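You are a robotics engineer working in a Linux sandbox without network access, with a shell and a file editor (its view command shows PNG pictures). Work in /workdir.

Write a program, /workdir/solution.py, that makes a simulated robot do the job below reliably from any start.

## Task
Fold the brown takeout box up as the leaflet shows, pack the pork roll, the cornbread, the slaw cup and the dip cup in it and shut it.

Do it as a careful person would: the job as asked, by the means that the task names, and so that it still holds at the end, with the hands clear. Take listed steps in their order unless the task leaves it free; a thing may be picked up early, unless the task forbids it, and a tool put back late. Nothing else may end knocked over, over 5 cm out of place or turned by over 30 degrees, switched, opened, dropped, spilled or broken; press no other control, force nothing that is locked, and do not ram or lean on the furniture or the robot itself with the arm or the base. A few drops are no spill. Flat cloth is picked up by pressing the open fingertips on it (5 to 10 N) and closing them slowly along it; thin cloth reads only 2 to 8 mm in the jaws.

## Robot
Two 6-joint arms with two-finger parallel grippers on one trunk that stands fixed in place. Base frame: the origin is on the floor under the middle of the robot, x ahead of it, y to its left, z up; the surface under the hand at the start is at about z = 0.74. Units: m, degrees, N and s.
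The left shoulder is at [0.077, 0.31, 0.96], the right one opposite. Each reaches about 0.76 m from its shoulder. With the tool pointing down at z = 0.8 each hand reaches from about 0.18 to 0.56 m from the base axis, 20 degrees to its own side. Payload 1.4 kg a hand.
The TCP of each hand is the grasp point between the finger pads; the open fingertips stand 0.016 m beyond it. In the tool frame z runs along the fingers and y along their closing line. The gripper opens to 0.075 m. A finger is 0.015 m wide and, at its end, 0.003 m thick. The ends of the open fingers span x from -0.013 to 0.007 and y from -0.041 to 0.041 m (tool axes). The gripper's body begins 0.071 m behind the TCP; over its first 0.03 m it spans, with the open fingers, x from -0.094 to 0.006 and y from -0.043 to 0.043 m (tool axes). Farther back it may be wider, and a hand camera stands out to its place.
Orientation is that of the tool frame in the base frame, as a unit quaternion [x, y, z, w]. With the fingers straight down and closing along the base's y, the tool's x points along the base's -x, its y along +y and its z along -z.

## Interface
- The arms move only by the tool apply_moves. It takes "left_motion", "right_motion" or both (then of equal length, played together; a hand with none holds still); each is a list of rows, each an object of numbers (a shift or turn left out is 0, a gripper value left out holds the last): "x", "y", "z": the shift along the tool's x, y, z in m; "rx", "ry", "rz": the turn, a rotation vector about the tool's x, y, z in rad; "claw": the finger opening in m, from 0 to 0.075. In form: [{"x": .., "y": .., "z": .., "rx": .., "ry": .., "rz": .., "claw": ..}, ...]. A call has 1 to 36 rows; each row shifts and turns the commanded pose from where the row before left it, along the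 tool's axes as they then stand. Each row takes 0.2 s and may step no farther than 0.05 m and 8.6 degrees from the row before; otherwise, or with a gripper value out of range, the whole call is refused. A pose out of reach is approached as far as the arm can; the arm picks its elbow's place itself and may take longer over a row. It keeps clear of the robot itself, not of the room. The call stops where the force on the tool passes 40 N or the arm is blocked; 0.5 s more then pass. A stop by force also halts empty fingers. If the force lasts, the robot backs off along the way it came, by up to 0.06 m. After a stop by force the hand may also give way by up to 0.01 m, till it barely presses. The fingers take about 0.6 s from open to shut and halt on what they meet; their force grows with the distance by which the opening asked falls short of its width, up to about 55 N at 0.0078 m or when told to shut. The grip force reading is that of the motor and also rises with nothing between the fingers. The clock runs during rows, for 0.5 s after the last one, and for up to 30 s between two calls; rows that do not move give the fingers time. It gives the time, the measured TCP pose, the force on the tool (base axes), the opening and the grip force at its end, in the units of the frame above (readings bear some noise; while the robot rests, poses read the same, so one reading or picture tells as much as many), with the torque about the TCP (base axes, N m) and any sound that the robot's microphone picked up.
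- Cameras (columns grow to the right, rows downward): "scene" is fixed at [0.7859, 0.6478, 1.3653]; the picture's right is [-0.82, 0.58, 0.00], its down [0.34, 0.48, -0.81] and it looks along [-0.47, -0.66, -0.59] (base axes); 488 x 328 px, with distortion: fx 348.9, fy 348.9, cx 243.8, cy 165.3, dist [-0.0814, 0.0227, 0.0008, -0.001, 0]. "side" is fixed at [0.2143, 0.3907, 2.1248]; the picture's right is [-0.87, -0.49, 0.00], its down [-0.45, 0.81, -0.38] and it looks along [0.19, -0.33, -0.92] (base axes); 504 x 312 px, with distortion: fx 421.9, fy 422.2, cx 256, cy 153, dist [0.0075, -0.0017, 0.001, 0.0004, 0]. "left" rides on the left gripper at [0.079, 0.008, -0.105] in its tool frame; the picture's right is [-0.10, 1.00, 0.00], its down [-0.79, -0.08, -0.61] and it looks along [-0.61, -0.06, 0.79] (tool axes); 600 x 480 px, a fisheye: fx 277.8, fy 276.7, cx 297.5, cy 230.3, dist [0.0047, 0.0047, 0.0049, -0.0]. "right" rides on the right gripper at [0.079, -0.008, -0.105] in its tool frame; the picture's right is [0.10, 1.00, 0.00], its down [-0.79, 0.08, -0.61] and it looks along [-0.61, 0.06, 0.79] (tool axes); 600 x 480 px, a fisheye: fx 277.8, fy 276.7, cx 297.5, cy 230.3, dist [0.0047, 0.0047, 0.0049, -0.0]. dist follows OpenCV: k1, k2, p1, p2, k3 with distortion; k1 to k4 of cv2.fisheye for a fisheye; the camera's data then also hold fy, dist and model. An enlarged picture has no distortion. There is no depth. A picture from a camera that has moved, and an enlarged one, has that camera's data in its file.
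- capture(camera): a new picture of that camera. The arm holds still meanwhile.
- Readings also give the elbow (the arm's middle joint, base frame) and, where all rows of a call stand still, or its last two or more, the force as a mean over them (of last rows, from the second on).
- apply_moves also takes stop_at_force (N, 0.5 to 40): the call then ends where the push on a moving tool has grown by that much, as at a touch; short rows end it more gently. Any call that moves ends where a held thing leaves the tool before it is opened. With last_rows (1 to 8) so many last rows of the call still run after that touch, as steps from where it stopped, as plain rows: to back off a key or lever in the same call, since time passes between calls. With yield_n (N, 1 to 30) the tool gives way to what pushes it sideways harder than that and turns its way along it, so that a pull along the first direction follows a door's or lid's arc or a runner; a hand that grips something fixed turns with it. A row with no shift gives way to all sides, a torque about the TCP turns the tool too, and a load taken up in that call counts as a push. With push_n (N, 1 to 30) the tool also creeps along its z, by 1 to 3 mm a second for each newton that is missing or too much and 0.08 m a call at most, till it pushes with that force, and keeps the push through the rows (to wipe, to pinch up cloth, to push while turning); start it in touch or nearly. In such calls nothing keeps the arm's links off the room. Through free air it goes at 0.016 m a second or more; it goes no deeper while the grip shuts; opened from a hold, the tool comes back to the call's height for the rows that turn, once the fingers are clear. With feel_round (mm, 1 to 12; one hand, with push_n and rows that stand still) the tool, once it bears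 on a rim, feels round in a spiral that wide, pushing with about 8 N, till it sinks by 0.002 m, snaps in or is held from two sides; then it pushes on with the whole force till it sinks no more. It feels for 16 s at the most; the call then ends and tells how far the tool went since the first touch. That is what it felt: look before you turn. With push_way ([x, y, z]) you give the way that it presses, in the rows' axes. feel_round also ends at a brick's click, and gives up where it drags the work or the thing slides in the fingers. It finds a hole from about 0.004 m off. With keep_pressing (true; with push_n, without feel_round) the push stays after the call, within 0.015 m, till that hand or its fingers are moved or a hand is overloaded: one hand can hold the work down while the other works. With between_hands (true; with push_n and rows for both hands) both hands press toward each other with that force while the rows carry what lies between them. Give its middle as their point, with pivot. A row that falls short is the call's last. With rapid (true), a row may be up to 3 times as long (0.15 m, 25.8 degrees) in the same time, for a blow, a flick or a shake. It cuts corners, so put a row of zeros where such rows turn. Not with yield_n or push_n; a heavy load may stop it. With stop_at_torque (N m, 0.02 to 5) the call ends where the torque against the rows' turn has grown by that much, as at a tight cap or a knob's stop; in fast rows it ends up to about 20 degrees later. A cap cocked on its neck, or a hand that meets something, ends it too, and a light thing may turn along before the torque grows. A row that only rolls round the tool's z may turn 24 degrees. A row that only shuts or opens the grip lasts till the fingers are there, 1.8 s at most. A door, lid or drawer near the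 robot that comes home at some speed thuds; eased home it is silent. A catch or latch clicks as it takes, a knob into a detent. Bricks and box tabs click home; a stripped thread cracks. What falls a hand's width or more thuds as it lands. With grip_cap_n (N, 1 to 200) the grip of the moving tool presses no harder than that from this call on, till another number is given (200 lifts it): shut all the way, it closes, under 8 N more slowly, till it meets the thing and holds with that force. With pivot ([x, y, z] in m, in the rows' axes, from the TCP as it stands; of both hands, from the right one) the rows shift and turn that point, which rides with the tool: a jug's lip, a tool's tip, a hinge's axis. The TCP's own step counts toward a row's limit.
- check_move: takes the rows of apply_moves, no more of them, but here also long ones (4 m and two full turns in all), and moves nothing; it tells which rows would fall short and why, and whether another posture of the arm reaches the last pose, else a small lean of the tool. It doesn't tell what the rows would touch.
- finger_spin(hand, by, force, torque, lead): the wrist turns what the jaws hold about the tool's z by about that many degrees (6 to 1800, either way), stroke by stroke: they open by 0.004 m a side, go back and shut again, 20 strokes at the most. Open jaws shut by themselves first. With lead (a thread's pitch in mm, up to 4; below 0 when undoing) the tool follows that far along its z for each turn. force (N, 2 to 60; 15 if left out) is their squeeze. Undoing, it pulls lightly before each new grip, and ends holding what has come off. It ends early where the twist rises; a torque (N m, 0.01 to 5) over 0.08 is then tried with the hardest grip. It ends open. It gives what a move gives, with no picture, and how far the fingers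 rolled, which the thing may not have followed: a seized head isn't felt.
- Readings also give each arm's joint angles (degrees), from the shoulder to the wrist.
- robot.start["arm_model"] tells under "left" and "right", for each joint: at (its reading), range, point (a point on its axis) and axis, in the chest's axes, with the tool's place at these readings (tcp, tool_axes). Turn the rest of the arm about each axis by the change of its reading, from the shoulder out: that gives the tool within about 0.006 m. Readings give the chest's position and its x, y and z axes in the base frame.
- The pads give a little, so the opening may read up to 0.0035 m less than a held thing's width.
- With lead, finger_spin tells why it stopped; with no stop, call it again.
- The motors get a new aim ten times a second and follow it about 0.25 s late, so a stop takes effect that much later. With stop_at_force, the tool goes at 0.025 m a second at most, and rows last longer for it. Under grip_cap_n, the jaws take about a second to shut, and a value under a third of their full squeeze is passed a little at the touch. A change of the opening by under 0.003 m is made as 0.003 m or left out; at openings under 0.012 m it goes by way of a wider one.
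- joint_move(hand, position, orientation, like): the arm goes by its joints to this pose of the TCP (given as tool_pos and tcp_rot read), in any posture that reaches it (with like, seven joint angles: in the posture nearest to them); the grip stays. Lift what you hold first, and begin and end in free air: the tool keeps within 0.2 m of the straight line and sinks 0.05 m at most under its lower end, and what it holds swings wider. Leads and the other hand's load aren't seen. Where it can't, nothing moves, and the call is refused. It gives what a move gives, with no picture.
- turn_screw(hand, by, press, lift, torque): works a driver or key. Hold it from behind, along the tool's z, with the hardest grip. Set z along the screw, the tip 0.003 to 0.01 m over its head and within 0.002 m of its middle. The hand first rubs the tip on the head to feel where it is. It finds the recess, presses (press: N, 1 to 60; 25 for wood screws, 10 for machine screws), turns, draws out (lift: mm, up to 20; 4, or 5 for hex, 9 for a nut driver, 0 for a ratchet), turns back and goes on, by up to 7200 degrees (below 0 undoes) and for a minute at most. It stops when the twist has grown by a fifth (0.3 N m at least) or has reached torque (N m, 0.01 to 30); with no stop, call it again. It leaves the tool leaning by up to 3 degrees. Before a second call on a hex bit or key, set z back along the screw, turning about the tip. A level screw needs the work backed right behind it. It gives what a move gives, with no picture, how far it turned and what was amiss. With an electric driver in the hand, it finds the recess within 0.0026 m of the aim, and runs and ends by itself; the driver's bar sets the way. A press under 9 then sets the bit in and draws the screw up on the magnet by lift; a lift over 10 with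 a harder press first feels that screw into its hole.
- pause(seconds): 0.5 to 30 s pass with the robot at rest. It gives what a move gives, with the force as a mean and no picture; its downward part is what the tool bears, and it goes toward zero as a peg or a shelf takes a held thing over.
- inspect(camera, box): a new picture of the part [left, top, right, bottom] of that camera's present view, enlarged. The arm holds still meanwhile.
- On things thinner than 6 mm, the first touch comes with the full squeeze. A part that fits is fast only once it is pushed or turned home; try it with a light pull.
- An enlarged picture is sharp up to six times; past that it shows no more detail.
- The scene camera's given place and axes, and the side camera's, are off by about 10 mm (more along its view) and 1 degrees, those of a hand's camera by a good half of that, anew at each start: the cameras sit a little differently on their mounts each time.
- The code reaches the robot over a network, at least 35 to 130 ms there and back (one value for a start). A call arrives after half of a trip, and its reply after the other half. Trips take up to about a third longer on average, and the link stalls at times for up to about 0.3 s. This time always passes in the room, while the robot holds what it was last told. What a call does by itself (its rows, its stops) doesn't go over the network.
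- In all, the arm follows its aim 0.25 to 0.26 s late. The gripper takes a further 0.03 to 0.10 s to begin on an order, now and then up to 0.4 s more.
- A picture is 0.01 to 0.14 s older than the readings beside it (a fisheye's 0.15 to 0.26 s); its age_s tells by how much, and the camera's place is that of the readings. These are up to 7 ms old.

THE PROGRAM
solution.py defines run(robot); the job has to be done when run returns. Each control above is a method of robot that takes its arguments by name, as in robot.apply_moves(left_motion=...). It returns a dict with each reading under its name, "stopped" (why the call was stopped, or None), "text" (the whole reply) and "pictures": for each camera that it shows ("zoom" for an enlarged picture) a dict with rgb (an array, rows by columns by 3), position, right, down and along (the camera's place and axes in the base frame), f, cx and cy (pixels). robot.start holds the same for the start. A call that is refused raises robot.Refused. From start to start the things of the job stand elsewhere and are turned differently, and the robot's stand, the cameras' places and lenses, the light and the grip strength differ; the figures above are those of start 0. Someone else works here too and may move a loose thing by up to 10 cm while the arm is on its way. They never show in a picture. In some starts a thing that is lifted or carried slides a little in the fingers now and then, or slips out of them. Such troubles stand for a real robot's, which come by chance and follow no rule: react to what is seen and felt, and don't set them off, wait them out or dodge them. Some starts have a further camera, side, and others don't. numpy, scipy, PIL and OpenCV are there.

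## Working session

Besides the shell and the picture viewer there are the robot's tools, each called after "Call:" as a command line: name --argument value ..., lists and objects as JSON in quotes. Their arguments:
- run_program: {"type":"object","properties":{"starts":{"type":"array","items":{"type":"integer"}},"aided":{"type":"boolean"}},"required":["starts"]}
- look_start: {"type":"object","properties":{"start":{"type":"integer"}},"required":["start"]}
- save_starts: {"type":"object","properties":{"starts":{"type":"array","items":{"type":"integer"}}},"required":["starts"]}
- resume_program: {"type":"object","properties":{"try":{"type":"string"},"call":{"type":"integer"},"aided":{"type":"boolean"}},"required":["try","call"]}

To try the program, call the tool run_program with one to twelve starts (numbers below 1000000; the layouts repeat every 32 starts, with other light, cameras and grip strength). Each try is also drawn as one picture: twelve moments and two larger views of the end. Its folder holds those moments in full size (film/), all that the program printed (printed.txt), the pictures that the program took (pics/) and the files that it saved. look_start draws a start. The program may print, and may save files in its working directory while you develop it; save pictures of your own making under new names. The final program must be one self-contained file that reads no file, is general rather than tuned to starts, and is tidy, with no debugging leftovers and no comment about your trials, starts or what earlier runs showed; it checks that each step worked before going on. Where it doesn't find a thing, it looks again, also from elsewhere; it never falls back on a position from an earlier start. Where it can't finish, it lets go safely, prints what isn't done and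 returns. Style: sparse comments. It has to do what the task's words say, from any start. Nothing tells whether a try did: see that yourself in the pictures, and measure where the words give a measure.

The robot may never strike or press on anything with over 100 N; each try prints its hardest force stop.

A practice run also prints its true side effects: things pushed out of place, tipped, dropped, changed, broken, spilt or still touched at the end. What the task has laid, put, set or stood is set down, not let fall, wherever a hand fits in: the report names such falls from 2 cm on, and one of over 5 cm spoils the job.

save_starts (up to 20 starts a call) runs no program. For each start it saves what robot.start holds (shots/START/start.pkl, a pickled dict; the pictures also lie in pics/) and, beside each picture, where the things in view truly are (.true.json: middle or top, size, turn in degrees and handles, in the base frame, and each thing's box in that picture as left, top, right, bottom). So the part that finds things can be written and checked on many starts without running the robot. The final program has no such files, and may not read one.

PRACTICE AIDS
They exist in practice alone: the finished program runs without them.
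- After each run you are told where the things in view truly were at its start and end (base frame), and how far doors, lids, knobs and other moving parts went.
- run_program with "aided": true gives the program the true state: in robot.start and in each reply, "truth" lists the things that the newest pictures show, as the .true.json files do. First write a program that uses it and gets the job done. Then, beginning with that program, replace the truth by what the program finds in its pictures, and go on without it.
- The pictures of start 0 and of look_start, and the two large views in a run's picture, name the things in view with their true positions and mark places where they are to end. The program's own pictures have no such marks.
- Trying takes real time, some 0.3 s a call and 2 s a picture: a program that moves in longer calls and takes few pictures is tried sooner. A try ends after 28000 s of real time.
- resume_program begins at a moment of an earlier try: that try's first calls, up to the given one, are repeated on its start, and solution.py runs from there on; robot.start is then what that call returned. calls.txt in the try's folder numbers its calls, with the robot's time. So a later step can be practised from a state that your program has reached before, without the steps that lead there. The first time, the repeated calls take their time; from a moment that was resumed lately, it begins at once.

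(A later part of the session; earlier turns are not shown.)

```bash
cd /workdir && cat src/e_plan* | sed -n 1,470p
```

```text
Option = namedtuple('Option', 'merit arm sweep R entry balls')
Pair = namedtuple('Pair', 'merit option spot grip')
Plan = namedtuple('Plan', 'merit arm how')
NO_PLAN = Plan(-np.inf, None, None)
CHAIN = 'front', 'top', 'inner'
FRONT_EARS, BACK_EARS = ('far front ear', 'near front ear'), ('far back ear', 'near back ear')


def postures(name, tip, tilts=(0, 10, 20, 30, 40, 50), step=20):
    """Tool axes all round, as seen from the shoulder."""
    az = azimuth(tip - shoulder(name))
    grid = np.array([(a, t, r) for t in tilts for a in np.arange(-180, 180, 360 / max(1, round(t * 0.6))) for r in range(-180, 180, step)], float)
    return rz(az + grid[:, 0]) @ ry(-grid[:, 1]) @ rz(grid[:, 2] - grid[:, 0]) @ np.diag([-1.0, 1, -1])


def room(arm, q, box, things, touched=(), width=0.0):
    """Least distance from the arm to the table, the trunk, the things and the card that it isn't to touch."""
    C, r = arm.body(q, width)
    fingers, rest = (C[..., :FINGERS, :], r[:FINGERS]), (C[..., FINGERS:, :], r[FINGERS:])
    return np.min([slab_gap(*fingers, box.slabs(touched) + things), slab_gap(*rest, box.slabs() + things + TRUNK),
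                   (C[..., 32:, 2] - r[32:]).min(-1) - TABLE - CARD], 0)


def guarded(arm, q, width=0.0):
    """Room to the trunk as the robot's own guard reckons it from the asked angles."""
    return slab_gap(*coarse(*body(arm.name, q, width)), TRUNK) - 0.006


def cloud(arm, q, asked, width=0.0):
    """All the room that the arm takes at these joint angles, as one set of balls."""
    parts = [coarse(*arm.body(np.reshape(q, (-1, 6)), width)), coarse(*body(arm.name, np.reshape(asked, (-1, 6)), width))]
    centres = np.concatenate([part[0] for part in parts])
    return centres.reshape(-1, 3), np.tile(parts[0][1], len(centres))


def merit(lee, gap):
    return np.minimum(np.minimum(lee / 14, gap / 0.012), 1)


def rate(arm, moments, things):
    """Merit of each posture along moments of (tips, axes, force, box, panels that may be touched, opening)."""
    lee, angles = 99, []
    for tips, Rs, force, *_ in moments:
        q, left = arm.solve(tips, Rs)
        angles.append((q, loaded(arm.name, q, force)))
        lee = np.minimum(lee, np.minimum(left, slack(angles[-1][1]) + 3))
    gap = np.where(lee > 5, 1.0, -1.0)
    for (q, asked), (*_, box, touched, width) in zip(angles, moments):
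        ok = gap > 0.002
        if ok.any():
            gap[ok] = np.min([gap[ok], room(arm, q[ok], box, things, touched, width), guarded(arm, asked[ok], width)], 0)
    return merit(lee, gap)


def route(arm, q0, q1, box, things, other, width):
    """Joint angles along a free way from q0 to q1."""
    def margin(q):
        return np.min([room(arm, q, box, things, (), width) / 0.025, guarded(arm, q, width) / 0.015, slack(q) / 5,
                       ball_gap(*coarse(*body(arm.name, q, width)), *other) / 0.04, (arm.pose(q)[0][..., 2] - TABLE) / 0.03], 0)

    def along(corners, n):
        f = (np.arange(1, n + 1) / n)[:, None]
        legs = corners[..., :-1, None, :] * (1 - f) + corners[..., 1:, None, :] * f
        return legs.reshape(*corners.shape[:-2], -1, 6)

    def cost(corners):
        return np.abs(np.diff(corners, axis=-2) * [1.6, 1.6, 1.2, 1, 1, 1]).max(-1).sum(-1)

    need = min(1.0, 0.85 * margin(np.array([q0, q1])).min())
    best = -np.inf, None
    for spread in (0, 8, 16, 30):
        n = 120 if spread else 1
        shift = RANDOM.normal(size=(n, 1, 6)) * [0.7, 0.7, 0.7, 1.5, 1.5, 2] + [0, -0.8, 0, 0.8, 0, 0]
        vias = q0 + (q1 - q0) * np.sort(RANDOM.uniform(size=(n, 2, 1)), 1) + spread * (shift + 0.4 * RANDOM.normal(size=(n, 2, 6)))
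        ways = np.concatenate([np.tile(q0, (n, 1, 1)), vias, np.tile(q1, (n, 1, 1))], 1)
        ways = ways[np.argsort(cost(ways))]
        rough = margin(along(ways, 3)).min(-1)
        for i in np.argsort(-np.minimum(rough, need), kind='stable')[:8]:
            m = margin(along(ways[i], 14)).min()
            if m > best[0]:
                best = m, ways[i]
            if m >= need:
                return along(ways[i], 14)
    if best[0] < min(0.4, need - 0.2):
        raise Failed(f'no free way for the {arm.name} arm')
    return along(best[1], 14)


def thin(arm, way):
    """Poses along the way, one row apart."""
    tips, Rs = fk(arm.name, way)
    turn = np.degrees(np.arccos(np.clip((np.einsum('nij,nij->n', Rs[1:], Rs[:-1]) - 1) / 2, -1, 1)))
    done = np.r_[0, np.cumsum(np.maximum(norm(np.diff(tips, axis=0)) / 0.04, turn / 7.5) + 1e-9)]
    marks = np.linspace(0, done[-1], int(done[-1]) + 2)[1:]
    return list(zip(*arm.pose(np.stack([np.interp(marks, done, j) for j in way.T], 1))))


def finger_edges():
    depth = np.arange(0, 60, 2.0)
    half = np.interp(depth, (0, 28, 68), (2, 6.5, 23.5))
    return np.array([(x, s * h, -d) for d, h in zip(depth, half) for x in (6, -7 - 0.93 * d) for s in (1, -1)]) / 1000


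EDGES = finger_edges()


def standoff(slab, P, away, Rs, edges=EDGES):
    """How far from P the shut fingers must stand to just touch the slab."""
    middle, R, half = slab
    Q = np.moveaxis((P[..., None, :] - middle + edges @ np.swapaxes(Rs, -1, -2)) @ R, -1, 0)
    v = away @ R + 1e-9
    ends = [(-q / k - abs(h / k), -q / k + abs(h / k)) for q, k, h in zip(Q, v, half)]
    enter, leave = np.max([e[0] for e in ends], 0), np.min([e[1] for e in ends], 0)
    return np.where(leave > enter, leave, -0.03).max(-1)


class Touch:
    """One moment of a push on a panel's outer face, with a thrust toward its hinge."""

    def __init__(self, box, name, radius, along, force, thrust=0.0, width=0.0, lead=0.0):
        self.box, self.name, self.radius, self.width, self.thrust, self.lead = box, name, radius, width, thrust, lead
        O, M = box.hinge(name)
        self.P = O + M @ vec(radius, along, 0)
        self.away = unit(vec(*-M[:2, 2], max(-M[2, 2], 0)))
        self.force = M @ vec(-thrust, 0, force)
        self.turn = expm(unit(np.cross(UP, self.away)) * np.radians(lead))

    def level(self, Rs):
        return self.P + UP * np.maximum(0, TABLE + 0.0015 + lowest(Rs) - self.P[2])[..., None]

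    def tips(self, Rs):
        P = self.level(Rs)
        return P + self.away * standoff(self.box.slab(self.name), P, self.away, Rs)[..., None]

    def flaw(self, Rs, tips):
        """Loss of merit where the fingers bear too near the hinge or far above their tips."""
        further, P = self.box.bent({self.name: self.box.angles[self.name] + 12}), self.level(Rs)
        d = (tips - P) @ self.away
        if self.lead:
            return 15 * (d - standoff(self.box.slab(self.name), P, self.away, Rs, EDGES[:20])) + 6 * np.abs(d)
        lever = (d - standoff(further.slab(self.name), P, self.away, Rs)) / np.radians(12)
        return 6 * np.abs(d) + (0 if self.thrust else np.maximum(0, 1 - lever / self.radius / 0.7))


class Sweep:
    """Shut fingers carry a panel through its touches."""

    def __init__(self, touches, touched=()):
        self.touches, self.touched = touches, touched or (touches[0].name,)

    def postures(self, hand, middle):
        return postures(hand, middle, (0, 10, 20, 30, 40))

    def options(self, arm, things, count):
        """The best unlike postures, each with the place to come from and the balls that the arm sweeps."""
        first, middle = self.touches[0], self.touches[len(self.touches) // 2].P
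        Rs = self.postures(arm.name, middle)
        Rs = Rs[arm.solve(middle, self.touches[len(self.touches) // 2].turn @ Rs)[1] > 3]
        if not len(Rs):
            return []
        axes = [t.turn @ Rs for t in self.touches]
        tips = [t.tips(R) for t, R in zip(self.touches, axes)]
        entry = tips[0] + first.away * 0.012 - axes[0][..., 2] * 0.045
        moments = [(entry, axes[0], ZERO, first.box, (), first.width), (tips[0] + first.away * 0.012, axes[0], ZERO, first.box, self.touched, first.width)]
        moments += [(tip, R, t.force, t.box, self.touched, t.width) for tip, R, t in zip(tips, axes, self.touches)]
        flaws = [t.flaw(R, tip) for tip, R, t in zip(tips, axes, self.touches)]
        score = rate(arm, moments, things) - np.max(flaws[1:], 0) - 0.1 * (1 + axes[0][:, 2, 2])
        out = []
        for i in np.argsort(-score):
            if score[i] < 0.2 or len(out) == count:
                break
            if all(np.trace(Rs[i].T @ o.R) < 2.8 for o in out):
                picks = [moments[k] for k in (0, 2, len(moments) // 2, -3, -1)]
                qs = [arm.joints(m[0][i], m[1][i]) for m in picks]
                out.append(Option(score[i], arm, self, Rs[i], entry[i], cloud(arm, qs[1::2], [loaded(arm.name, q, m[2]) for q, m in zip(qs, picks)])))
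        return out


def choices(arm, sweeps, things, count):
    return sorted((option for sweep in sweeps for option in sweep.options(arm, things, count)), key=lambda o: -o.merit)


class Straddle(Touch):
    """A touch by the inner one of the open fingers, with the other outside the front wall."""

    def outward(self, Rs):
        return Rs[..., 1] * np.sign(Rs[..., 1] @ -self.box.R[:, 1])[..., None] * self.width / 2

    def tips(self, Rs):
        return super().tips(Rs) + self.outward(Rs)

    def flaw(self, Rs, tips):
        return 0 * tips[:, 0]


class Saddle(Straddle):
    """The fingers astride the upright front wall, the inner tip that far inside it and below its top."""

    def __init__(self, box, along, inside, below, width, load):
        slope = np.degrees(np.arctan2(below + 0.005, inside - 0.005))
        super().__init__(box.bent({'front': 90, 'top': 80, 'inner': min(100, 10 + slope)}), 'inner', 0.03, along, 0, 0, width)
        O, M = self.box.hinge('front')
        self.P, self.force = O + M @ vec(span('front') - below, along, inside), -UP * load

    def tips(self, Rs):
        return self.P + UP * lowest(Rs)[..., None] + self.outward(Rs)


class Rollover(Sweep):
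    """One finger carries the front wall up and the inner wall over; the other closes on the wall from outside."""

    def __init__(self, box, along):
        now = [box.angles[n] for n in CHAIN]
        overlap = span('top') * sind(min(sum(now), 55))
        touches = []
        for front in [0] + [a for a in (8, 22, 38, 55, 72, 90) if a > now[0]]:
            state = np.maximum((front, 27, 4), now) if front else now
            radius = span('inner') - overlap / sind(min(sum(state), 55))
            touches.append(Straddle(box.bent(dict(zip(CHAIN, state))), 'inner', radius, along, 1.5 * (front > 0), 0.8, 0, 35))
        again = (((55, 22, 2), 32, 0, 0, 30), ((45, 22, 2), 20, 0, 0, 30), ((62, 24, 3), 20, 0, 1, 25), ((78, 26, 4), 21, 30, 2, 15), ((90, 35, 6), 23, 52, 3.5, 5))
        for state, radius, width, force, lead in again:
            touches.append(Straddle(box.bent(dict(zip(CHAIN, state))), 'inner', radius / 1000, along, force, 0, width / 1000, lead))
        if now[1] + now[2] > 100:
            touches = []
        sinking = ((27, -19, 52, 3), (32, -5, 46, 6), (32, 8, 38, 9), (30, 22, 35, 9), (29, 35, 34, 8))
        touches += [Saddle(box, along, inside / 1000, below / 1000, width / 1000, load) for inside, below, width, load in sinking]
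        self.clamp = Saddle(box, along, 0.0085, 0.035, 0.01, 0)
        super().__init__(touches, CHAIN + FRONT_EARS)

    def postures(self, hand, middle):
        yaw, roll, pitch = combos((-8, 0, 8, 172, 180, 188), (-8, 0, 8), np.arange(-40, 41, 8.0))
        return self.touches[0].box.R @ rx(roll) @ ry(pitch) @ rz(yaw) @ frame(-UP, vec(1, 0, 0))


class Grip:
    """One moment at which the fingers hold a panel by its faces and turn with it."""

    def __init__(self, box, name, spot, start, swivel):
        O, M = box.hinge(name)
        turn = M @ start.hinge(name)[1].T
        self.box, self.name, self.force, self.width = box, name, ZERO, 0.03 if box is start else 0.012
        self.P, self.away, self.turn = O + M @ spot, M[:, 0], expm(-swivel * (logm(turn) @ M[:, 2]) * M[:, 2]) @ turn

    def tips(self, Rs):
        return self.P + 0 * Rs[..., 0]

    def flaw(self, Rs, tips):
        return 0 * tips[:, 0]


class Haul(Sweep):
    def __init__(self, boxes, name, spot, touched, swivel):
        super().__init__([Grip(box, name, spot, boxes[0], swivel) for box in boxes], touched)
        self.spot = spot

    def postures(self, hand, middle):
        pitch, flip = combos(np.arange(-63, 64, 7.0), (1, -1))
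        first = self.touches[0]
        return first.box.hinge(first.name)[1] @ rz(pitch) @ frame(vec(-1, 0, 0), np.multiply.outer(flip, vec(0, 1, 0)))


def pin_options(arm, spots, boxes, things, load, pull):
    """Poses in which shut fingers can hold the card down: merit, tips, axes and balls."""
    Rs = [postures(arm.name, spot, step=30) for spot in spots]
    tips = np.concatenate([spot + UP * lowest(R)[:, None] for spot, R in zip(spots, Rs)])
    Rs = np.concatenate(Rs)
    force = pull - UP * load
    score = rate(arm, [(tips - Rs[..., 2] * 0.04, Rs, ZERO, boxes[0], (), 0)] + [(tips, Rs, force, b, (), 0) for b in boxes], things)
    tips, Rs, score = tips[score > 0.3], Rs[score > 0.3], score[score > 0.3]
    q = arm.joints(tips, Rs)
    asked = loaded(arm.name, q, force)
    lag = norm(fk(arm.name, asked)[0] - fk(arm.name, q)[0])
    score = score - 2 * lag - 20 * np.maximum(0, lag - 0.08)
    keep = np.argsort(-score)[:900]
    centres, radii = coarse(*body(arm.name, np.stack([q, asked], 1)[keep]))
    return score[keep], tips[keep], Rs[keep], centres, radii


def crowding(gap):
    return np.minimum(0, gap / 0.045 - 1) * 1.2


def plan_pair(arms, sweeps, spots, load, things):
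    """Plans, the best first, for one hand to sweep while the other holds the card down."""
    plans, best = [], -1
    touches = sweeps[0].touches
    boxes = [touches[k].box for k in (0, len(touches) // 2, -1)]
    pull = capped(-max((t.force * [1, 1, 0] for t in touches), key=norm), 0.45 * load)
    for arm in arms:
        options = [o for o in choices(arm, sweeps, things, 12)[:16] if o.merit > best] if best < 0.7 and spots else []
        if not options:
            continue
        held, tips, Rs, centres, radii = pin_options(arm.other, spots, boxes, things, load, pull)
        for option in options if len(held) else []:
            twist = np.max([np.abs(np.cross(t.P - tips, t.force)[:, 2]) for t in option.sweep.touches], 0)
            total = np.minimum(held, option.merit) + 0.2 * (held + option.merit - 2) - 0.6 * twist
            if total.max() < best - 0.1:
                continue
            bound = total + crowding(ball_gap(*bulk(centres[:, 1], radii), *bulk(*option.balls)))
            order, top = np.argsort(-bound), None
            for part in np.split(order[:240], range(20, min(240, len(order)), 20)):
                if top and bound[part[0]] < max(top.merit + 0.02, best - 0.1):
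                    break
                both = total[part] + crowding(ball_gap(centres[part], radii, *option.balls).min(-1))
                k = np.argmax(both)
                if not top or both[k] > top.merit:
                    top = Pair(both[k], option, tips[part[k]], Rs[part[k]])
            plans.append(top)
            best = max(best, top.merit)
    return sorted(plans, key=lambda p: -p.merit)


class Bite:
    """One finger stands inside the crease while the other takes the panel from outside and rolls it up about the first."""

    def __init__(self, box, name, along, pitch, flip, top):
        O, self.M = box.bent({name: 0}).hinge(name)
        self.box, self.name, self.top, self.length = box, name, top, span(name)
        self.behind = 0.009 if name == 'top' else 0.011
        self.foot = O + self.M @ vec(-self.behind, 0, CARD / 2) + np.multiply.outer(along, self.M[:, 1])
        self.stance = rx(pitch) @ frame(-UP, np.multiply.outer(flip, vec(0, 1, 0)))
        self.corner = np.where(pitch * flip < 0, 0.005, -0.006) * np.minimum(1, np.abs(pitch) / 5)

    def point(self, roll, width, lift=0.0, down=0.0, inward=0.0, share=0.0, twist=0.0, **more):
        R = self.M @ ry(-roll) @ self.stance
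        across = self.M @ ry(-roll) @ vec(width / 2 + 0.001, 0, 0)
        corner = R[..., 0] * self.corner[..., None]
        force = self.M @ vec(-inward, 0, -down)
        torque = np.cross(corner + across * (2 * share - 1), force) - self.M[:, 1] * twist
        return Point(self.foot + UP * lift + across - corner, R, force, torque, **more)

    def slip(self, arm, roll):
        """How far the inner finger stands from its place."""
        return (arm.pos - self.point(roll, arm.width).tip) * [1, 1, 0]

    def width(self, roll, angle):
        return self.behind * cosd(roll) + self.length * max(0, cosd(angle - roll)) + CARD / 2

    def moments(self):
        box, name, angle = self.box, self.name, self.box.angles[self.name]
        poses = [(-2, WIDE, 0.02 + self.length * sind(angle), 0), (-2, WIDE, 0, 12), (0, self.width(0, 90), 0, 12),
                 (self.top / 2, 0.06, 0, 12), (self.top, WIDE, 0, 10), (self.top, self.width(self.top, 130), 0, 12)]
        return [(*self.point(*pose)[:3], box, [name] + [n for n in PANELS if PANELS[n][0] == name], pose[1]) for pose in poses]


def plan_bite(arms, box, name, things):
    along, pitch, flip = combos(vec(-1, 0, 1) * (0.04 if name in ('near', 'far') else 0.02), np.arange(-40, 41, 8.0), (1, -1))
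    best = NO_PLAN
    for arm in arms:
        for top in (40, 34, 28):
            score = rate(arm, Bite(box, name, along, pitch, flip, top).moments(), things) - np.abs(pitch) / 150 - np.abs(along) + top / 50 - 0.8
            i = np.argmax(score)
            if score[i] > best.merit:
                best = Plan(score[i], arm, Bite(box, name, along[i], pitch[i], flip[i], top))
    return best


def between(box, goal, share):
    return Box(*(box.c + (goal.c - box.c) * share)[:2], box.yaw + wrap(goal.yaw - box.yaw) * share, box.angles)


def plan_drag(arms, box, goal, table, things, load):
    """The hand, and the spot and axes in the box's frame, with which the open fingers can drag the card to the goal."""
    yaw, pitch = combos(np.arange(0, 360, 15.0), np.arange(-40, 41, 10.0))
    stances = rz(yaw) @ ry(pitch) @ frame(-UP, vec(1, 0, 0))
    spots = [vec(0, y, CARD) for y in (0, 0.05, 0.12, 0.2) if min(table.inside(b.w(0, y, 0)) for b in (box, goal)) > 0.05]
    best = NO_PLAN
    for arm in arms:
        for spot in spots:
            force = unit(goal.w(spot) - box.w(spot)) * load * 0.55 - UP * load
            moments = []
            for share, lift, f in ((0, 0.05, ZERO), (0, 0, force), (0.5, 0, force), (1, 0, force), (1, 0.05, ZERO)):
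                b = between(box, goal, share)
                moments.append((b.w(spot) + UP * (lift + lowest(b.R @ stances))[:, None], b.R @ stances, f, b, (), WIDE))
            score = rate(arm, moments, things) - np.abs(pitch) / 200 - norm(spot[:2] - vec(0, 0.05))
            i = np.argmax(score)
            if score[i] > best.merit:
                best = Plan(score[i], arm, (spot, stances[i]))
    return best


def plan_haul(arms, box, goal, things):
    """How a hand can pull the box to the goal by its locked front wall."""
    boxes = [between(box, goal, share) for share in np.linspace(0, 1, 5)]
    hauls = [Haul(boxes, 'front', vec(0.028, along, 0.003), CHAIN + FRONT_EARS, 0) for along in (0, 0.025, -0.025)]
    plans = [Plan(o.merit - abs(o.sweep.spot[1]) * 6, arm, o) for arm in arms for o in choices(arm, hauls, things, 1)]
    return max(plans, key=lambda p: p.merit, default=NO_PLAN)


def wall_sweep(box, name, along, press=16):
    start, length = box.angles[name], span(name)
    angles = np.linspace(start, 136, max(4, int((136 - start) / 14)))
    touches = [Touch(box.bent({name: a}), name, length - np.interp(a, (15, 25, 45, 100, 125), (0.05, 0.032, 0.019, 0.015, 0.01)), along,
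                     np.interp(a - start, (0, 15, 100), (0.5, 1.2, 2.5)), np.interp(a, (30, 65), (3, 0))) for a in angles]
    return Sweep(touches + [Touch(box.bent({name: 146}), name, length - 0.01, along, press)])


def tuck_sweep(box, name, along, top):
    start, length = box.angles[name], span(name)
    angles = np.r_[np.arange(start, 55, 12), np.linspace(max(65, start), top, int((top - 35) / 17))]
    return Sweep([Touch(box.bent({name: a}), name, length - np.interp(a, (15, 25, 45, 100), (0.042, 0.03, 0.017, 0.013)), along,
                        np.interp(a - start, (0, 15, 100), (0.5, 1.2, 3.5)), np.interp(a, (30, 65), (4.5, 0))) for a in angles])


def lid_touch(box, back, lid, along):
    total = back + lid
    radius = span('lid') - 0.025 / sind(np.clip(total, 20, 65)) - np.interp(lid, (20, 66), (0, 0.035))
    return Touch(box.bent({'back': back, 'lid': lid}), 'lid', radius, along, 1, np.interp(total, (100, 130), (0, -0.5)), lead=np.interp(total, (60, 110), (25, 0.1)))


def lid_sweep(box, along):
    now = box.angles['back'], box.angles['lid']
    states = [now] + [(a, max(now[1], a / 10)) for a in [*np.arange(now[0] + 12, 84, 13), 89]] + [(90, a) for a in (25, 40, 55) if a > now[1] + 4] + [(90, 67)]
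    return Sweep([lid_touch(box, *state, along) for state in states], ('lid', 'flap'))


class Cage:
    """One of the open fingers on the lid, that far behind its front edge, and the other before the flap."""

    def __init__(self, box, along, behind, slant, width, push=0.0, press=0.0):
        O, M = box.bent({'flap': 0}).hinge('flap')
        self.box, self.name, self.width, self.thrust = box, 'flap', width, 0
        self.P = O + M @ vec(sind(slant) * width / 2 - behind, along, cosd(slant) * width / 2 - CARD / 2)
        self.away, self.force, self.inward = -M[:, 2], M @ vec(-push, 0, press), -M[:, 0]
        self.turn = M @ ry(slant - 90)

    def tips(self, Rs):
        return self.P - self.turn[:, 2] * jut(Rs, self.turn[:, 2])[..., None]

    def flaw(self, Rs, tips):
        return 0 * tips[:, 0]


class Tuck(Sweep):
    def __init__(self, box, along):
        rest, width = box.angles['flap'], 0.054

        def cage(back, lid, flap, spare, push, press=0.0):
            slant = np.degrees(np.arccos((0.029 * sind(flap) + CARD / 2) / width))
            behind = width * sind(slant) - 0.029 * cosd(flap) - CARD / 2 - spare
            return Cage(box.bent({'back': back, 'lid': lid + 90 - back, 'flap': flap}), along, behind, slant, width, push, press)

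        touches = [cage(90, 67, rest, 0.005, 0), cage(86, 67, rest, 0.001, 0, 0.3)]
        touches += [cage(86, 67, rest + (108 - rest) * f, 0, 4 * f) for f in (0.35, 0.7, 1)] + [cage(86, lid, 108, 0, 4, 0.5) for lid in (72, 78)]
        touches += [Cage(box.bent({'back': 88, 'lid': lid + 2, 'flap': 93}), along, 0.045, lid + 5, WIDE, 0, press) for lid, press in ((79, 1), (84, 3), (91, 7))]
        super().__init__(touches, ('flap', 'lid') + CHAIN)

    def postures(self, hand, middle):
        pitch, flip = combos(np.arange(-40, 41, 8.0), (1, -1))
        return rx(pitch) @ frame(UP, np.multiply.outer(flip, vec(0, 1, 0)))


class Stop(Touch):
    """Shut fingers pressed on the table against the foot of the back wall."""

    def __init__(self, box, along, force):
        super().__init__(box.bent({'back': 86, 'lid': 71}), 'back', 0.003, along, 0)
        self.force = force

    def flaw(self, Rs, tips):
        return 6 * np.abs((tips - self.P) @ self.away)


def plan_shut(arms, box, things):
    """One hand carries the lid over and then stands behind the box while the other tucks the flap in."""
    def clearest(options, clouds, tuck):
        scores = [option.merit + crowding(ball_gap(*balls, *tuck.balls)) for option, balls in zip(options, clouds)]
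        return max(scores), options[np.argmax(scores)]
```

```bash
cd /workdir && cat src/e_plan* | sed -n 471,720p; cat t_scan.py t_fit.py dbg/dbg.py
```

```text
    best, forces = NO_PLAN, (ZERO, -UP * 8, -UP * 8 - box.R[:, 1] * 3)
    backing = [Sweep([Stop(box, along, force) for force in forces], ('back',) + BACK_EARS) for along in (-0.03, 0, 0.03)]
    for arm in arms:
        presses = choices(arm, [lid_sweep(box, along) for along in (-0.05, 0, 0.05)], things, 8) if best.merit < 0.7 else []
        tucks = choices(arm.other, [Tuck(box, along) for along in (-0.04, 0, 0.04)], things, 6) if presses else []
        stops = choices(arm, backing, things, 6) if tucks else []
        ends = [arm.joints(o.sweep.touches[-1].tips(o.R), o.R) for o in presses]
        ends = [cloud(arm, q, q) for q in ends]
        for tuck in tucks if stops else []:
            (pressing, press), (stopping, stop) = clearest(presses, ends, tuck), clearest(stops, [o.balls for o in stops], tuck)
            total = min(tuck.merit, pressing, stopping) + 0.1 * (tuck.merit + pressing + stopping - 3)
            if total > best.merit:
                best = Plan(total, arm, (press, tuck, stop))
    return best


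def ear_sweep(box, name, lead):
    side = np.sign(box.hinge(name)[1][2, 1])
    angles = np.linspace(box.angles[name], 150, 8)
    return Sweep([Touch(box.bent({name: a}), name, 0.044, -side * 0.012, np.interp(a - angles[0], (0, 30, 150), (0, 0.5, 0.8)), lead=lead) for a in angles])


def upright_sweep(box, name, along):
    angles = np.linspace(box.angles[name], 98, 4)
    return Sweep([Touch(box.bent({name: a}), name, 0.04, along, force) for a, force in zip(angles, (0, 1, 1.5, 2))])


def pair_job(box, name):
    """The sweeps that would fold this panel, the spots at which the card can be held down meanwhile, and the force for that."""
    def spots(xs, ys):
        return list(box.w(np.c_[(*combos(xs, ys, CARD),)]))

    if name in ('near', 'far'):
        sweep = upright_sweep if max(box.angles[f'{name} {end} ear'] for end in ('front', 'back')) > 40 else wall_sweep
        return [sweep(box, name, a) for a in (-0.03, 0, 0.03)], spots((-0.04, 0.04), (-0.17, -0.13, -0.06, 0, 0.13, 0.2)), 10
    if name in FRONT_EARS + BACK_EARS:
        return [ear_sweep(box, name, lead) for lead in (12, 1)], spots((-0.05, 0.05), (-0.18, -0.12, -0.05, 0.05, 0.12, 0.2)), 8
    if name == 'top':
        return [Rollover(box, a) for a in (-0.02, 0, 0.02)], spots((-0.05, 0, 0.05), (0, 0.03, 0.06)), 10
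    if name == 'back':
        boxes = [box] + [box.bent({'back': a, 'lid': a / 10}) for a in (10, 20, 32, 45, 58) if a > box.angles['back'] + 3]
        hauls = [Haul(boxes, wing, vec(0.028, side * a, 0), (wing,), 0.8) for wing, side in (('near wing', 1), ('far wing', -1)) for a in (-0.03, -0.01)]
        return hauls, spots((-0.05, -0.025, 0.025, 0.05), (0.01,)) + spots((-0.078, 0.078), (0.025,)), 10
    top, ys = (108, (0.17, 0.2, 0.23)) if name == 'flap' else (165, (0.17, 0.2, 0.23, 0.27))
    return [tuck_sweep(box, name, a, top) for a in (-0.02, 0, 0.02)], spots((-0.04, 0, 0.04), ys), 12


LOW, HIGH = 0.02, 0.075


def stations(food, goal, turn):
    """The food at short steps along its way."""
    shares = np.linspace(0, 1, 3 + int(norm(goal.c - food.c) / 0.025))
    return [Food(food.name, *(food.c + (goal.c - food.c) * share)[:2], food.yaw + turn * share) for share in shares]


def heights(arm, stops, tip, R, box, things):
    """How high the food is carried at each stop: low wherever that is free."""
    q = arm.joints(np.array([at.w(tip) for at in stops]) + UP * LOW, np.array([at.R for at in stops]) @ R)
    free = slab_gap(np.array([at.balls()[0] for at in stops]) + UP * LOW, stops[0].balls()[1], box.slabs() + things) > 0.012
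    free = np.r_[True, free & (room(arm, q, box, things, (), stops[0].loose) > 0.008), True]
    return np.where(free[:-2] & free[1:-1] & free[2:], LOW, HIGH)


def plan_carry(arms, food, goals, box, things):
    """The hand that best takes the food to one of the goals, with its grip in the food's frame, that goal and the turn on the way."""
    tips, Rs, flaws = food.grips()

    def merits(arm, at, kinds, width):
        P, Q = at.w(tips[:, kinds]).reshape(-1, 3), (at.R @ Rs[:, kinds]).reshape(-1, 3, 3)
        score = rate(arm, [(P + UP * z, Q, ZERO, box, (), width) for z in (0, 0.025, 0.05)], things).reshape(len(tips), -1)
        return np.where(score > 0.3, score, -np.inf)

    best = NO_PLAN
    for arm in arms:
        take = merits(arm, food, slice(None), food.wide)
        kinds = [k for k in np.argsort(flaws - take.max(0))[:30] if take[:, k].max() - flaws[k] > best.merit]
        for rank, goal in enumerate(goals if kinds else []):
            turns = goal.yaw - food.yaw + food.turns() - food.turns()[:, None]
            swing = azimuth(goal.c - shoulder(arm.name)) - azimuth(food.c - shoulder(arm.name))
            both = np.minimum(take[:, None, kinds], merits(arm, goal, kinds, food.loose)) - flaws[kinds] - np.abs(wrap(turns - swing))[..., None] / 900 - rank / 40
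            for i, j, k in zip(*np.unravel_index(np.argsort(-both, None)[:12], both.shape)):
                if both[i, j, k] <= best.merit:
                    break
                tip, R, turn = tips[i, kinds[k]], Rs[i, kinds[k]], swing + wrap(turns[i, j] - swing)
                stops = stations(food, goal, turn)
                P = np.array([at.w(tip) for at in stops]) + np.outer(heights(arm, stops, tip, R, box, things), UP)
                if rate(arm, [(P, np.array([at.R for at in stops]) @ R, ZERO, box, (), food.loose)], things).min() > 0.3:
                    best = Plan(both[i, j, k], arm, (tip, R, goal, turn))
    return best


def in_view(arm, q, lens, P):
    """Which of the points the hand's camera sees past the hand."""
    eye, axes = arm.camera(q)
    uv = project(lens, (P - eye[:, None]) @ axes) - [lens['cx'], lens['cy']]
    return (norm(uv) < lens['f']) & (uv[..., 1] > 15 - lens['cy']) & (uv[..., 1] < np.maximum(10, np.abs(uv[..., 0]) - 110))


def plan_rest(arm, lens, target, box, things, eyes, other):
    """Where the arm can wait with its camera on the target, out of the fixed cameras' views and of the other arm's way."""
    x, y, z, roll = combos(np.arange(0.2, 0.56, 0.07), np.arange(-0.04, 0.6, 0.07) * SIDE[arm.name], (0.89, 0.95, 1.01, 1.07), np.arange(0, 360, 30))
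    tips = np.c_[x, y, z]
    q, lee = arm.solve(tips, frame(target - tips, vec(1, 0.01, 0)) @ rz(roll) @ ry(8))
    q, tips, lee = q[lee > 6], tips[lee > 6], lee[lee > 6]
    P = np.r_[box.rim()[::12], target + hor(np.arange(0, 360, 30)) * 0.1]
    P = P[norm(P - target) < 0.2]
    centres, radii = bulk(*arm.body(q, WIDE, screen))
    score = merit(lee, np.minimum(room(arm, q, box, things, (), WIDE), guarded(arm, q, WIDE)) / 4) * 2 + 2 * crowding(ball_gap(centres, radii, *other) / 2.2)
    for eye in eyes:
        offsets = centres - np.float32(eye)
        score -= 1.5 * (offsets @ np.float32(unit(P - eye).T) > np.sqrt(norm(offsets) ** 2 - radii ** 2)[..., None]).any(1).mean(1)
    score += in_view(arm, q, lens, P).mean(1) - 1.5 * np.abs(norm(tips - target) - 0.25) - np.abs(q - arm.q).max(1) / 400
    return q[np.argmax(score - 4 * np.maximum(0, 0.16 - SIDE[arm.name] * (tips - target)[:, 1]))]


def plan_views(arm, lens, box, things, count):
    """Unlike postures from which the hand's camera sees much of the blank's outline; from the first ones, card lies behind the fingertips."""
    qs = []
    for spot in box.w([(0, y, 0) for y in (-0.12, -0.04, 0.04, 0.12, 0.2)]):
        Rs = postures(arm.name, spot, (0, 15, 30, 45))
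        for back in (0.13, 0.18, 0.24):
            q, lee = arm.solve(spot - Rs @ vec(RANDOM.uniform(-0.6, 0), 0, 1) * back, Rs)
            qs.append(q[lee > 10])
    q = np.concatenate(qs)
    q = q[in_view(arm, q, lens, box.contour(box.c + 100 * UP)[0][::4]).mean(1) > 0.45]
    q = q[(room(arm, q, box, things, (), WIDE) > 0.03) & (guarded(arm, q, WIDE) > 0.03)]
    if len(q) < count:
        raise Failed(f'the {arm.name} hand can\'t look at the blank')
    (tip, R), eye = arm.pose(q), arm.camera(q)[0]
    rays = tip - eye + R[..., 1] * vec(-0.06, 0.06)[:, None, None]
    hits = np.abs(box.b(eye + rays * ((TABLE - eye[:, 2]) / rays[..., 2])[..., None]) - [0, 0.08, 0])
    backed = ((hits[..., 0] < np.where(hits[..., 1] < 0.2, 0.13, 0.08)) & (hits[..., 1] < 0.24)).sum(0)
    scaled, picks = q / [20, 20, 30, 40, 35, 60], []
    unlike = norm(scaled - scaled.mean(0))
    for k in range(count):
        picks.append(np.argmax(unlike + 10 * backed * (k < 3)))
        unlike = np.min([norm(scaled - scaled[i]) for i in picks], 0)
    tour = [arm.q]
    while picks:
        tour.append(q[picks.pop(np.argmin(np.abs(q[picks] - tour[-1]).max(1)))])
    return tour[1:]


# For each step: the oval of places that suit its hinge, the angle that a nip must give first, the angle that is enough, and where it comes to rest.
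Step = namedtuple('Step', 'middle radii nip enough rest')
STEPS = {
    'near': Step((0.34, -0.05), (0.1, 0.22), 13, 84, 89),
    'far': Step((0.45, -0.08), (0.15, 0.22), 13, 84, 89),
    'far front ear': Step((0.43, 0.03), (0.1, 0.25), 0, 72, 85),
    'near front ear': Step((0.36, 0.05), (0.14, 0.22), 0, 72, 85),
    'far back ear': Step((0.43, -0.14), (0.14, 0.22), 0, 72, 85),
    'near back ear': Step((0.36, -0.1), (0.085, 0.27), 0, 72, 85),
    'top': Step((0.42, 0.07), (0.11, 0.22), 21, 0, 81),
    'pack': Step((0.4, 0.02), (0.1, 0.15), 0, 0, 0),
    'far wing': Step((0.4, -0.14), (0.13, 0.17), 13, 90, 95),
    'near wing': Step((0.32, -0.08), (0.08, 0.17), 13, 90, 95),
    'flap': Step((0.36, -0.18), (0.11, 0.19), 13, 58, 66),
    'back': Step((0.35, -0.1), (0.11, 0.22), 0, 14, 18),
    'shut': Step((0.41, 0.07), (0.1, 0.17), 0, 0, 0),
}
LOCKED = {'front': 90, 'top': 81, 'inner': 98} | dict.fromkeys(FRONT_EARS, 90)


def outcome(step):
    return LOCKED if step == 'top' else {step: STEPS[step].rest} if step in PANELS else {}


def claim(step, box):
    """The slabs that the box, and the fingers that work on it, take up on the table."""
    if step not in PANELS or not STEPS[step].nip:
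        return box.shape()
    O, M = box.bent({step: 0}).hinge(step)
    return box.shape() + [(O + M[:, 0] * span(step), M, vec(0.035, 0.04, 0.02))]


def site(step, box, poses, leaflet, table, foods):
    """For each pose of the box: how far it is from suiting the step, the room left to what can't be moved, and the room to each food."""
    origin, turns, places = box.moved((0, 0, 0)), np.float32(rz(-poses[:, 2])), np.float32(poses * [1, 1, 0])[:, None]
    rule, fixed = STEPS[step], leaflet.slabs()

    def placed(P):
        return np.float32(np.reshape(P, (-1, 3))) @ turns + places

    O, M = origin.bent({step: 0}).hinge(step) if step in PANELS else (origin.c, None)
    rim = origin.rim()[::4]
    moving = CARRIES[OWNER[::4], NAMES.index({'pack': 'front', 'shut': 'back'}.get(step, step))]
    raised = np.r_[rim[moving], rim[rim[:, 2] > TABLE + 0.04]] * [1, 1, 0] + UP * 0.82
    gaps = [slab_gap(placed(rim), 0.015, fixed), slab_gap(placed(O), 0.11 if rule.nip else 0.06, fixed), slab_gap(placed(raised), 0.01, TRUNK[:1]),
            table.inside(placed(origin.w(PANELS['base'][3]))).min(-1) + (0.02 if step == 'shut' else -0.005)]
    if rule.nip:
        gaps.append(table.inside(placed(O + M[:, 0] * 0.071))[:, 0])
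    rooms = [slab_gap((np.float32(food.balls()[0]) - places) @ turns.transpose(0, 2, 1), food.balls()[1], claim(step, origin)) for food in foods]
    far = np.hypot(norm((placed(O)[:, 0, :2] - rule.middle) / rule.radii), (step == 'shut') * wrap(poses[:, 2] - 175) / 40)
    return far, np.min(gaps, 0), np.reshape(rooms, (-1, len(poses)))


MOVE, ROOMY = 0.6, 0.022


def itinerary(steps, box, leaflet, table, foods):
    """Poses for the box, and for each step the box as it then stands and the cost of doing that step and the later ones from each pose."""
    yaws = table.yaw + np.arange(-24, max(25, wrap(181 - table.yaw)), 8)
    poses = np.r_[[box.pose], np.c_[(*combos(np.arange(0.25, 0.58, 0.02), np.arange(-0.33, 0.26, 0.02), yaws),)]]
    poses = poses[np.r_[True, site('pack', box, poses[1:], leaflet, table, [])[1] > -0.12]]
    boxes = [box]
    for step in steps[:-1]:
        boxes.append(boxes[-1].bent(outcome(step)))
    costs, later = [], 0
    for k in reversed(range(len(steps))):
        far, gap, rooms = site(steps[k], boxes[k], poses, leaflet, table, foods if 'pack' in steps[k:] else [])
        cost = later + far ** 2 * 0.5 + 10 * np.maximum(0, far - 0.9) + 200 * np.maximum(0, 0.008 - gap) + 0.5 * ramp(-rooms, -0.035, -ROOMY).sum(0)
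        costs.insert(0, cost + np.abs(wrap(poses[:, 2] - table.yaw)) / 300)
        later = np.minimum(costs[0], costs[0].min() + MOVE)
    return poses, boxes, costs


def shelves(food, claimed, things, table):
    """Free places for the food within easy reach, the nearest first."""
    x, y, yaw = combos(np.arange(0.2, 0.72, 0.015), np.arange(-0.45, 0.6, 0.015), food.yaw + vec(0, 45, 90, 135) if food.long else food.yaw)
    places = np.c_[x, y, TABLE + 0 * x]
    centres, radii = food.balls()
    centres = np.float32(food.b(centres) @ rz(-yaw) + places[:, None])
    gap = np.min([table.inside(centres).min(-1) - 0.035, slab_gap(centres, radii, claimed) - ROOMY - 0.005, slab_gap(centres, radii, things) - 0.025,
                  slab_gap(centres, radii, TRUNK) - 0.06], 0)
    reach = np.min([norm((places - shoulder(name))[:, :2]) for name in SIDE], 0)
    cost = norm(places - food.c) + 3 * np.maximum(0, reach - 0.52) + 8 * np.maximum(0, 0.02 - gap) + np.abs(yaw - food.yaw) / 3000
    found = []
    for i in np.argsort(cost):
        if gap[i] > 0 and len(found) < 6 and all(norm(places[i] - other.c) > 0.05 for other in found):
            found.append(Food(food.name, x[i], y[i], yaw[i]))
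    return found
from nt import *
tiles=[]
for arg in sys.argv[1:]:
    run,call=arg.split(':')
    for n in notes(run,['look']):
        if n['call']!=int(call): continue
        shots=[x.without(n['things']) for x in shots_of(n)]; box=n['box']; name=n['turned'][0]
        fit_box(box,shots,n['turned'],n['spread']) or fit_box(box,shots,n['turned'],0.13)
        a,s=scan.last; print(arg,name,box.angles[name],n['known'][name],' '.join('%d:%.0f'%x for x in list(zip(a,s))[::3]))
        true=box.bent({name:n['known'][name]})
        for sh in shots:
            picked=CARRIES[OWNER,NAMES.index(name)]
            print('   ',[round(evidence(b,name,picked,[sh]),1) for b in (true,box)],end='')
            tiles.append(crop(sh,[(box,(255,0,0)),(true,(0,255,0))],box.hinge(name)[0],3,190))
        print()
        tiles+=[tiles[-1]*0]*(4-len(shots))
mont(tiles,'m.png',4,1.0)
from nt import *
for run in sys.argv[1:]:
    out=[]; worst=0; shares=[]
    for n in notes(run,['look']):
        shots=[x.without(n['things']) for x in shots_of(n)]; box=n['box']; turned=list(n['turned'])
        if turned and turned[0] in ('near','far') and len(turned)==1 and not n['still']: turned+=[turned[0]+' front ear',turned[0]+' back ear']
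        QUIET.clear(); t0=time.process_time()
        ok=fit_box(box,shots,turned,n['spread']) or fit_box(box,shots,turned,0.13)
        T=n['truth']; e=box.pose-(vec(*T['box'][:3])+n['off']) if 'box' in T else ZERO.copy(); e[2]=wrap(e[2])
        wrong={abbr(k):'%.0f/%.0f'%(box.angles[k],T[k]) for k in NAMES if k in T and abs(T[k]-box.angles[k])>4}
        shares.append(float(QUIET[-1].split()[1]))
        if not ok or wrong or norm(e[:2])>0.003 or len(QUIET)>1: out.append(f"  {n['call']} {ok} {turned} {np.round(e*[1000,1000,1])} {wrong} {QUIET} {time.process_time()-t0:.1f}s")
    print(run,len(shares),'min share',min(shares)); print('\n'.join(out))
    out=[]
    for n in notes(run,['glance']):
        sh=shots_of(n)[0].without(n['things']); box=n['box'].bent({})
        c=refine(box,[sh],(0.008,0.004,0.002),ZERO,{k:2 for k in NAMES if box.angles[k]})[0]; out.append('%.2f/%d'%outline_share(box,[sh]))
    print(' glance',*sorted(out)[:6])


import pickle, time, sys, traceback, resource
np.set_printoptions(suppress=True, linewidth=220, precision=1)
LOG = None
TAP = None
def log(*a):
    global LOG
    LOG = LOG or open('log.txt', 'w')
    print(re.sub(r' +', ' ', ' '.join(str(x) for x in a)).replace('[ ', '['), file=LOG, flush=True)
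LONG = {'back wall': 'back', 'right back ear': 'near back ear', 'right side': 'near', 'left back ear': 'far back ear', 'lid': 'lid', 'left side': 'far', 'right lid wing': 'near wing', 'front wall': 'front',
        'left lid wing': 'far wing', 'right front ear': 'near front ear', 'wall top': 'top', 'inner wall': 'inner', 'left front ear': 'far front ear', 'lid flap': 'flap'}
def abbr(n): return ''.join(w[0] for w in n.split()) if ' ' in n else n
class Tap:
    def __init__(s, robot, n=0):
        s.r, s.start, s.Refused, s.n, s.t = robot, robot.start, robot.Refused, n, 0
        s.now, s.known, s.off, s.last = {}, {}, None, robot.start
        s.take(robot.start, True)
        for p in s.start.get('pictures', {}).values(): p['call'] = 0
    def take(s, r, moved):
        if moved: s.now = {}
        for t in r.get('truth') or []:
            if t['name'] == 'brown takeout box': s.now['box'] = (*t['centre'][:2], t['yaw'], t['tilt'])
            elif 'now' in t: s.now[LONG[t['name'][18:]]] = t['now']
            elif t['name'] in Food.KINDS: s.now[t['name']] = (*t['centre'], t['yaw'], t['tilt'])
        s.known.update(s.now)
    def __getattr__(s, name):
        def call(**kw):
            try: r = getattr(s.r, name)(**kw)
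            except s.Refused as e:
                log('REFUSED', name, e); raise
            s.n += 1; s.last = r; s.t = r.get('t', s.t)
            s.take(r, name not in ('capture', 'inspect'))
            for p in (r.get('pictures') or {}).values(): p['call'] = s.n
            if name not in ('capture', 'inspect'):
                x = ' | '.join(l for l in r['text'].split('\n') if not l.startswith(('t:', 'left_', 'right_', 'left joints', 'right joints', 'chest', 'stops so far', 'truth')))[:330]
                if r.get('stopped') or 'heard' in x or 'out of reach' in x or name == 'joint_move': log('  !!', s.n, name, x)
            return r
        return call
def tstr(name=None):
    o = TAP.now; b = o.get('box')
    out = f"<{b[0]*1000:.0f} {b[1]*1000:.0f} {b[2] % 360:.0f}{' t%d' % b[3] if b[3] else ''}> " if b else ''
    keys = [k for k in NAMES if k in o and (k in name if isinstance(name, (list, tuple)) else k == name if name else abs(o[k]) > 1.6)]
    return out + ' '.join(f'{abbr(k)}={o[k]:.0f}' for k in keys)
def fstr(name):
    f = TAP.now.get(name)
    return '<%.0f %.0f %.0f %.0f t%.0f>' % (f[0] * 1000, f[1] * 1000, f[2] * 1000, f[3], f[4]) if f else '<?>'
def say(arm, t, tip, slid):
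    names = CHAIN if t.name == 'inner' else ['back', 'lid'] if t.name == 'lid' else ['back', 'lid', 'flap'] if isinstance(t, Cage) else [t.name]
    rel = {'near': ['near front ear'], 'far': ['far front ear']}.get(t.name, [t.name.split()[0]] if 'ear' in t.name.split() else ['back', 'lid'] if 'wing' in t.name else [])
    log('    ', TAP.n, abbr(t.name), ' '.join('%.0f' % t.box.angles[n] for n in names), 'err', np.round((arm.pos - tip) @ t.box.R * 1000).astype(int), 'pin', np.round((slid @ t.box.R * 1000)[:2]).astype(int), tstr(list(names) + rel))
def st(tag, p, a):
    c, Q = a.pose(a.q); w = a.width; s = np.sign(Q[:, 1] @ p.M[:, 0]); d = Q[:, 1] * s * (w / 2 + 0.001)
    O = p.box.bent({p.name: 0}).hinge(p.name)[0]; c = c + Q[:, 0] * p.corner
    f = lambda v: '(%.1f %.1f)' % tuple(((v - O) @ p.M * 1000)[::2])
    log('    ', TAP.n, tag, 'A', f(c - d), 'B', f(c + d), 'phi %.1f' % np.degrees(np.arcsin(unit(d)[2])), 'w %.1f' % (w * 1e3), 'sq', a.squeeze, tstr(CHAIN if p.name == 'top' else p.name))
class Pk(pickle.Pickler):
    def persistent_id(s, o):
        if isinstance(o, type) and globals().get(o.__name__) is o and o.__module__ == Box.__module__: return o.__name__
        if o is TAP and o is not None: return 'TAP'
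class Un(pickle.Unpickler):
    def persistent_load(s, k): return globals()[k]
NOTES = None
def note(kind, **data):
    global NOTES
    NOTES = NOTES or open('notes.pkl', 'wb')
    if 'shots' in data: data['shots'] = [(*s.args, {k: v for k, v in s.lens.items() if k != 'rgb'}) for s in data['shots']]
    Pk(NOTES).dump(dict(data, kind=kind, call=TAP.n, truth=dict(TAP.now), known=dict(TAP.known), off=TAP.off)); NOTES.flush()
OVERRIDE = True
def true_pose():
    b = TAP.now.get('box')
    return None if b is None or TAP.off is None else vec(*b[:3]) + TAP.off
def judge(cell, seen):
    box, p = cell.box, true_pose()
    if p is None:
        log('  LOOK', TAP.n, seen, box.pose * [1000, 1000, 1], ' '.join('%s=%.0f' % (abbr(k), v) for k, v in box.angles.items() if v)); return seen
    e = box.pose - p; e[2] = wrap(e[2])
    bad = norm(e[:2]) > 0.008 or abs(e[2]) > 2.5 or not seen
    wrong = [k for k in NAMES if k in TAP.now and abs(TAP.now[k] - box.angles[k]) > 8 and not (k in ('top', 'inner') and box.angles['front'] > 60)]
    log('  LOOK', TAP.n, seen, 'err', e * [1000, 1000, 1], ' '.join('%s=%.0f/%s' % (abbr(k), v, '%.0f' % TAP.now[k] if k in TAP.now else '?') for k, v in box.angles.items() if v or abs(TAP.now.get(k, 0)) > 2), 'WRONG' * bool(bad or wrong), wrong or '')
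    if OVERRIDE:
        if bad: box.set(*p)
        box.angles.update({k: TAP.now[k] for k in wrong})
        return True
    return seen
def judge_food(cell, name, found, near, spread, floor):
    f = TAP.now.get(name)
    if TAP.off is None and 'box' in TAP.known:
        TAP.off = cell.box.pose - TAP.known['box'][:3]; TAP.off[2] = wrap(TAP.off[2]); log('  off', TAP.off * [1000, 1000, 1])
    if f is None:
        log('  FOOD', TAP.n, name, found and found.pose * [1000, 1000, 1], found and '%.2f %.0f' % found.fit); return found
    true = Food(name, *(vec(*f[:2]) + TAP.off[:2]), f[3], floor)
    there = (np.abs(true.c - near)[:2] < spread).all()
    e = None
    if found:
        e = found.pose - true.pose; per = true.turns()[1]; e[2] = 0 if true.round else (e[2] + per / 2) % per - per / 2
    bad = there != bool(found) and (not found or norm(e[:2]) > 0.015) or found and (norm(e[:2]) > 0.015 or abs(e[2]) > 10)
    log('  FOOD', TAP.n, name, 'err', None if e is None else e * [1000, 1000, 1], found and '%.2f %.0f' % found.fit, 'WRONG' * bool(bad), '' if there else 'not there')
    return (true if there else None) if bad and OVERRIDE else found
class Halt(Exception): pass
HALT = lambda job, step: False
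def checkpoint(job, step):
    log('== %s (try %d) call %d t %.0f cpu %.0f' % (step, job.tries[step] + 1, TAP.n, TAP.t, time.process_time()), job.box.pose * [1000, 1000, 1])
    with open('ck_%d.pkl' % TAP.n, 'wb') as f:
        pics = job.lenses; job.lenses = {k: dict(p, rgb=np.broadcast_to(np.uint8(0), p['rgb'].shape).shape) for k, p in pics.items()}
        Pk(f).dump((job, TAP.n, TAP.off, TAP.known, RANDOM.bit_generator.state)); job.lenses = pics
    if HALT(job, step): raise Halt()
def load_job(path):
    job, TAP.n, TAP.off, TAP.known, RANDOM.bit_generator.state = Un(open(path, 'rb')).load()
    job.lenses = {k: dict(p, rgb=np.zeros(p['rgb'], np.uint8)) for k, p in job.lenses.items()}
    return job
RESUME = None
EXTRA = None
_print = print
def print(*a, **k):
    if 'file' not in k: log('PRINT', *a)
    _print(*a, **k)
def run(robot):
    global TAP
    TAP = Tap(robot)
    job = load_job(RESUME) if RESUME else Job(TAP)
    try:
        try:
            if not RESUME: job.survey()
            EXTRA(job) if EXTRA else job.work()
        except (Failed, robot.Refused) as reason:
            print(f'Stopped: {reason}. Not done: {", ".join(job.left())}.')
            job.free_hands()
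    except Halt: pass
    except Exception: log(traceback.format_exc())
    log('END call', TAP.n, 't', TAP.t, 'cpu %.0f' % time.process_time(), 'mem', resource.getrusage(0).ru_maxrss // 1024, ' '.join('%s=%.0f' % (abbr(k), TAP.known[k]) for k in NAMES if k in TAP.known))
```

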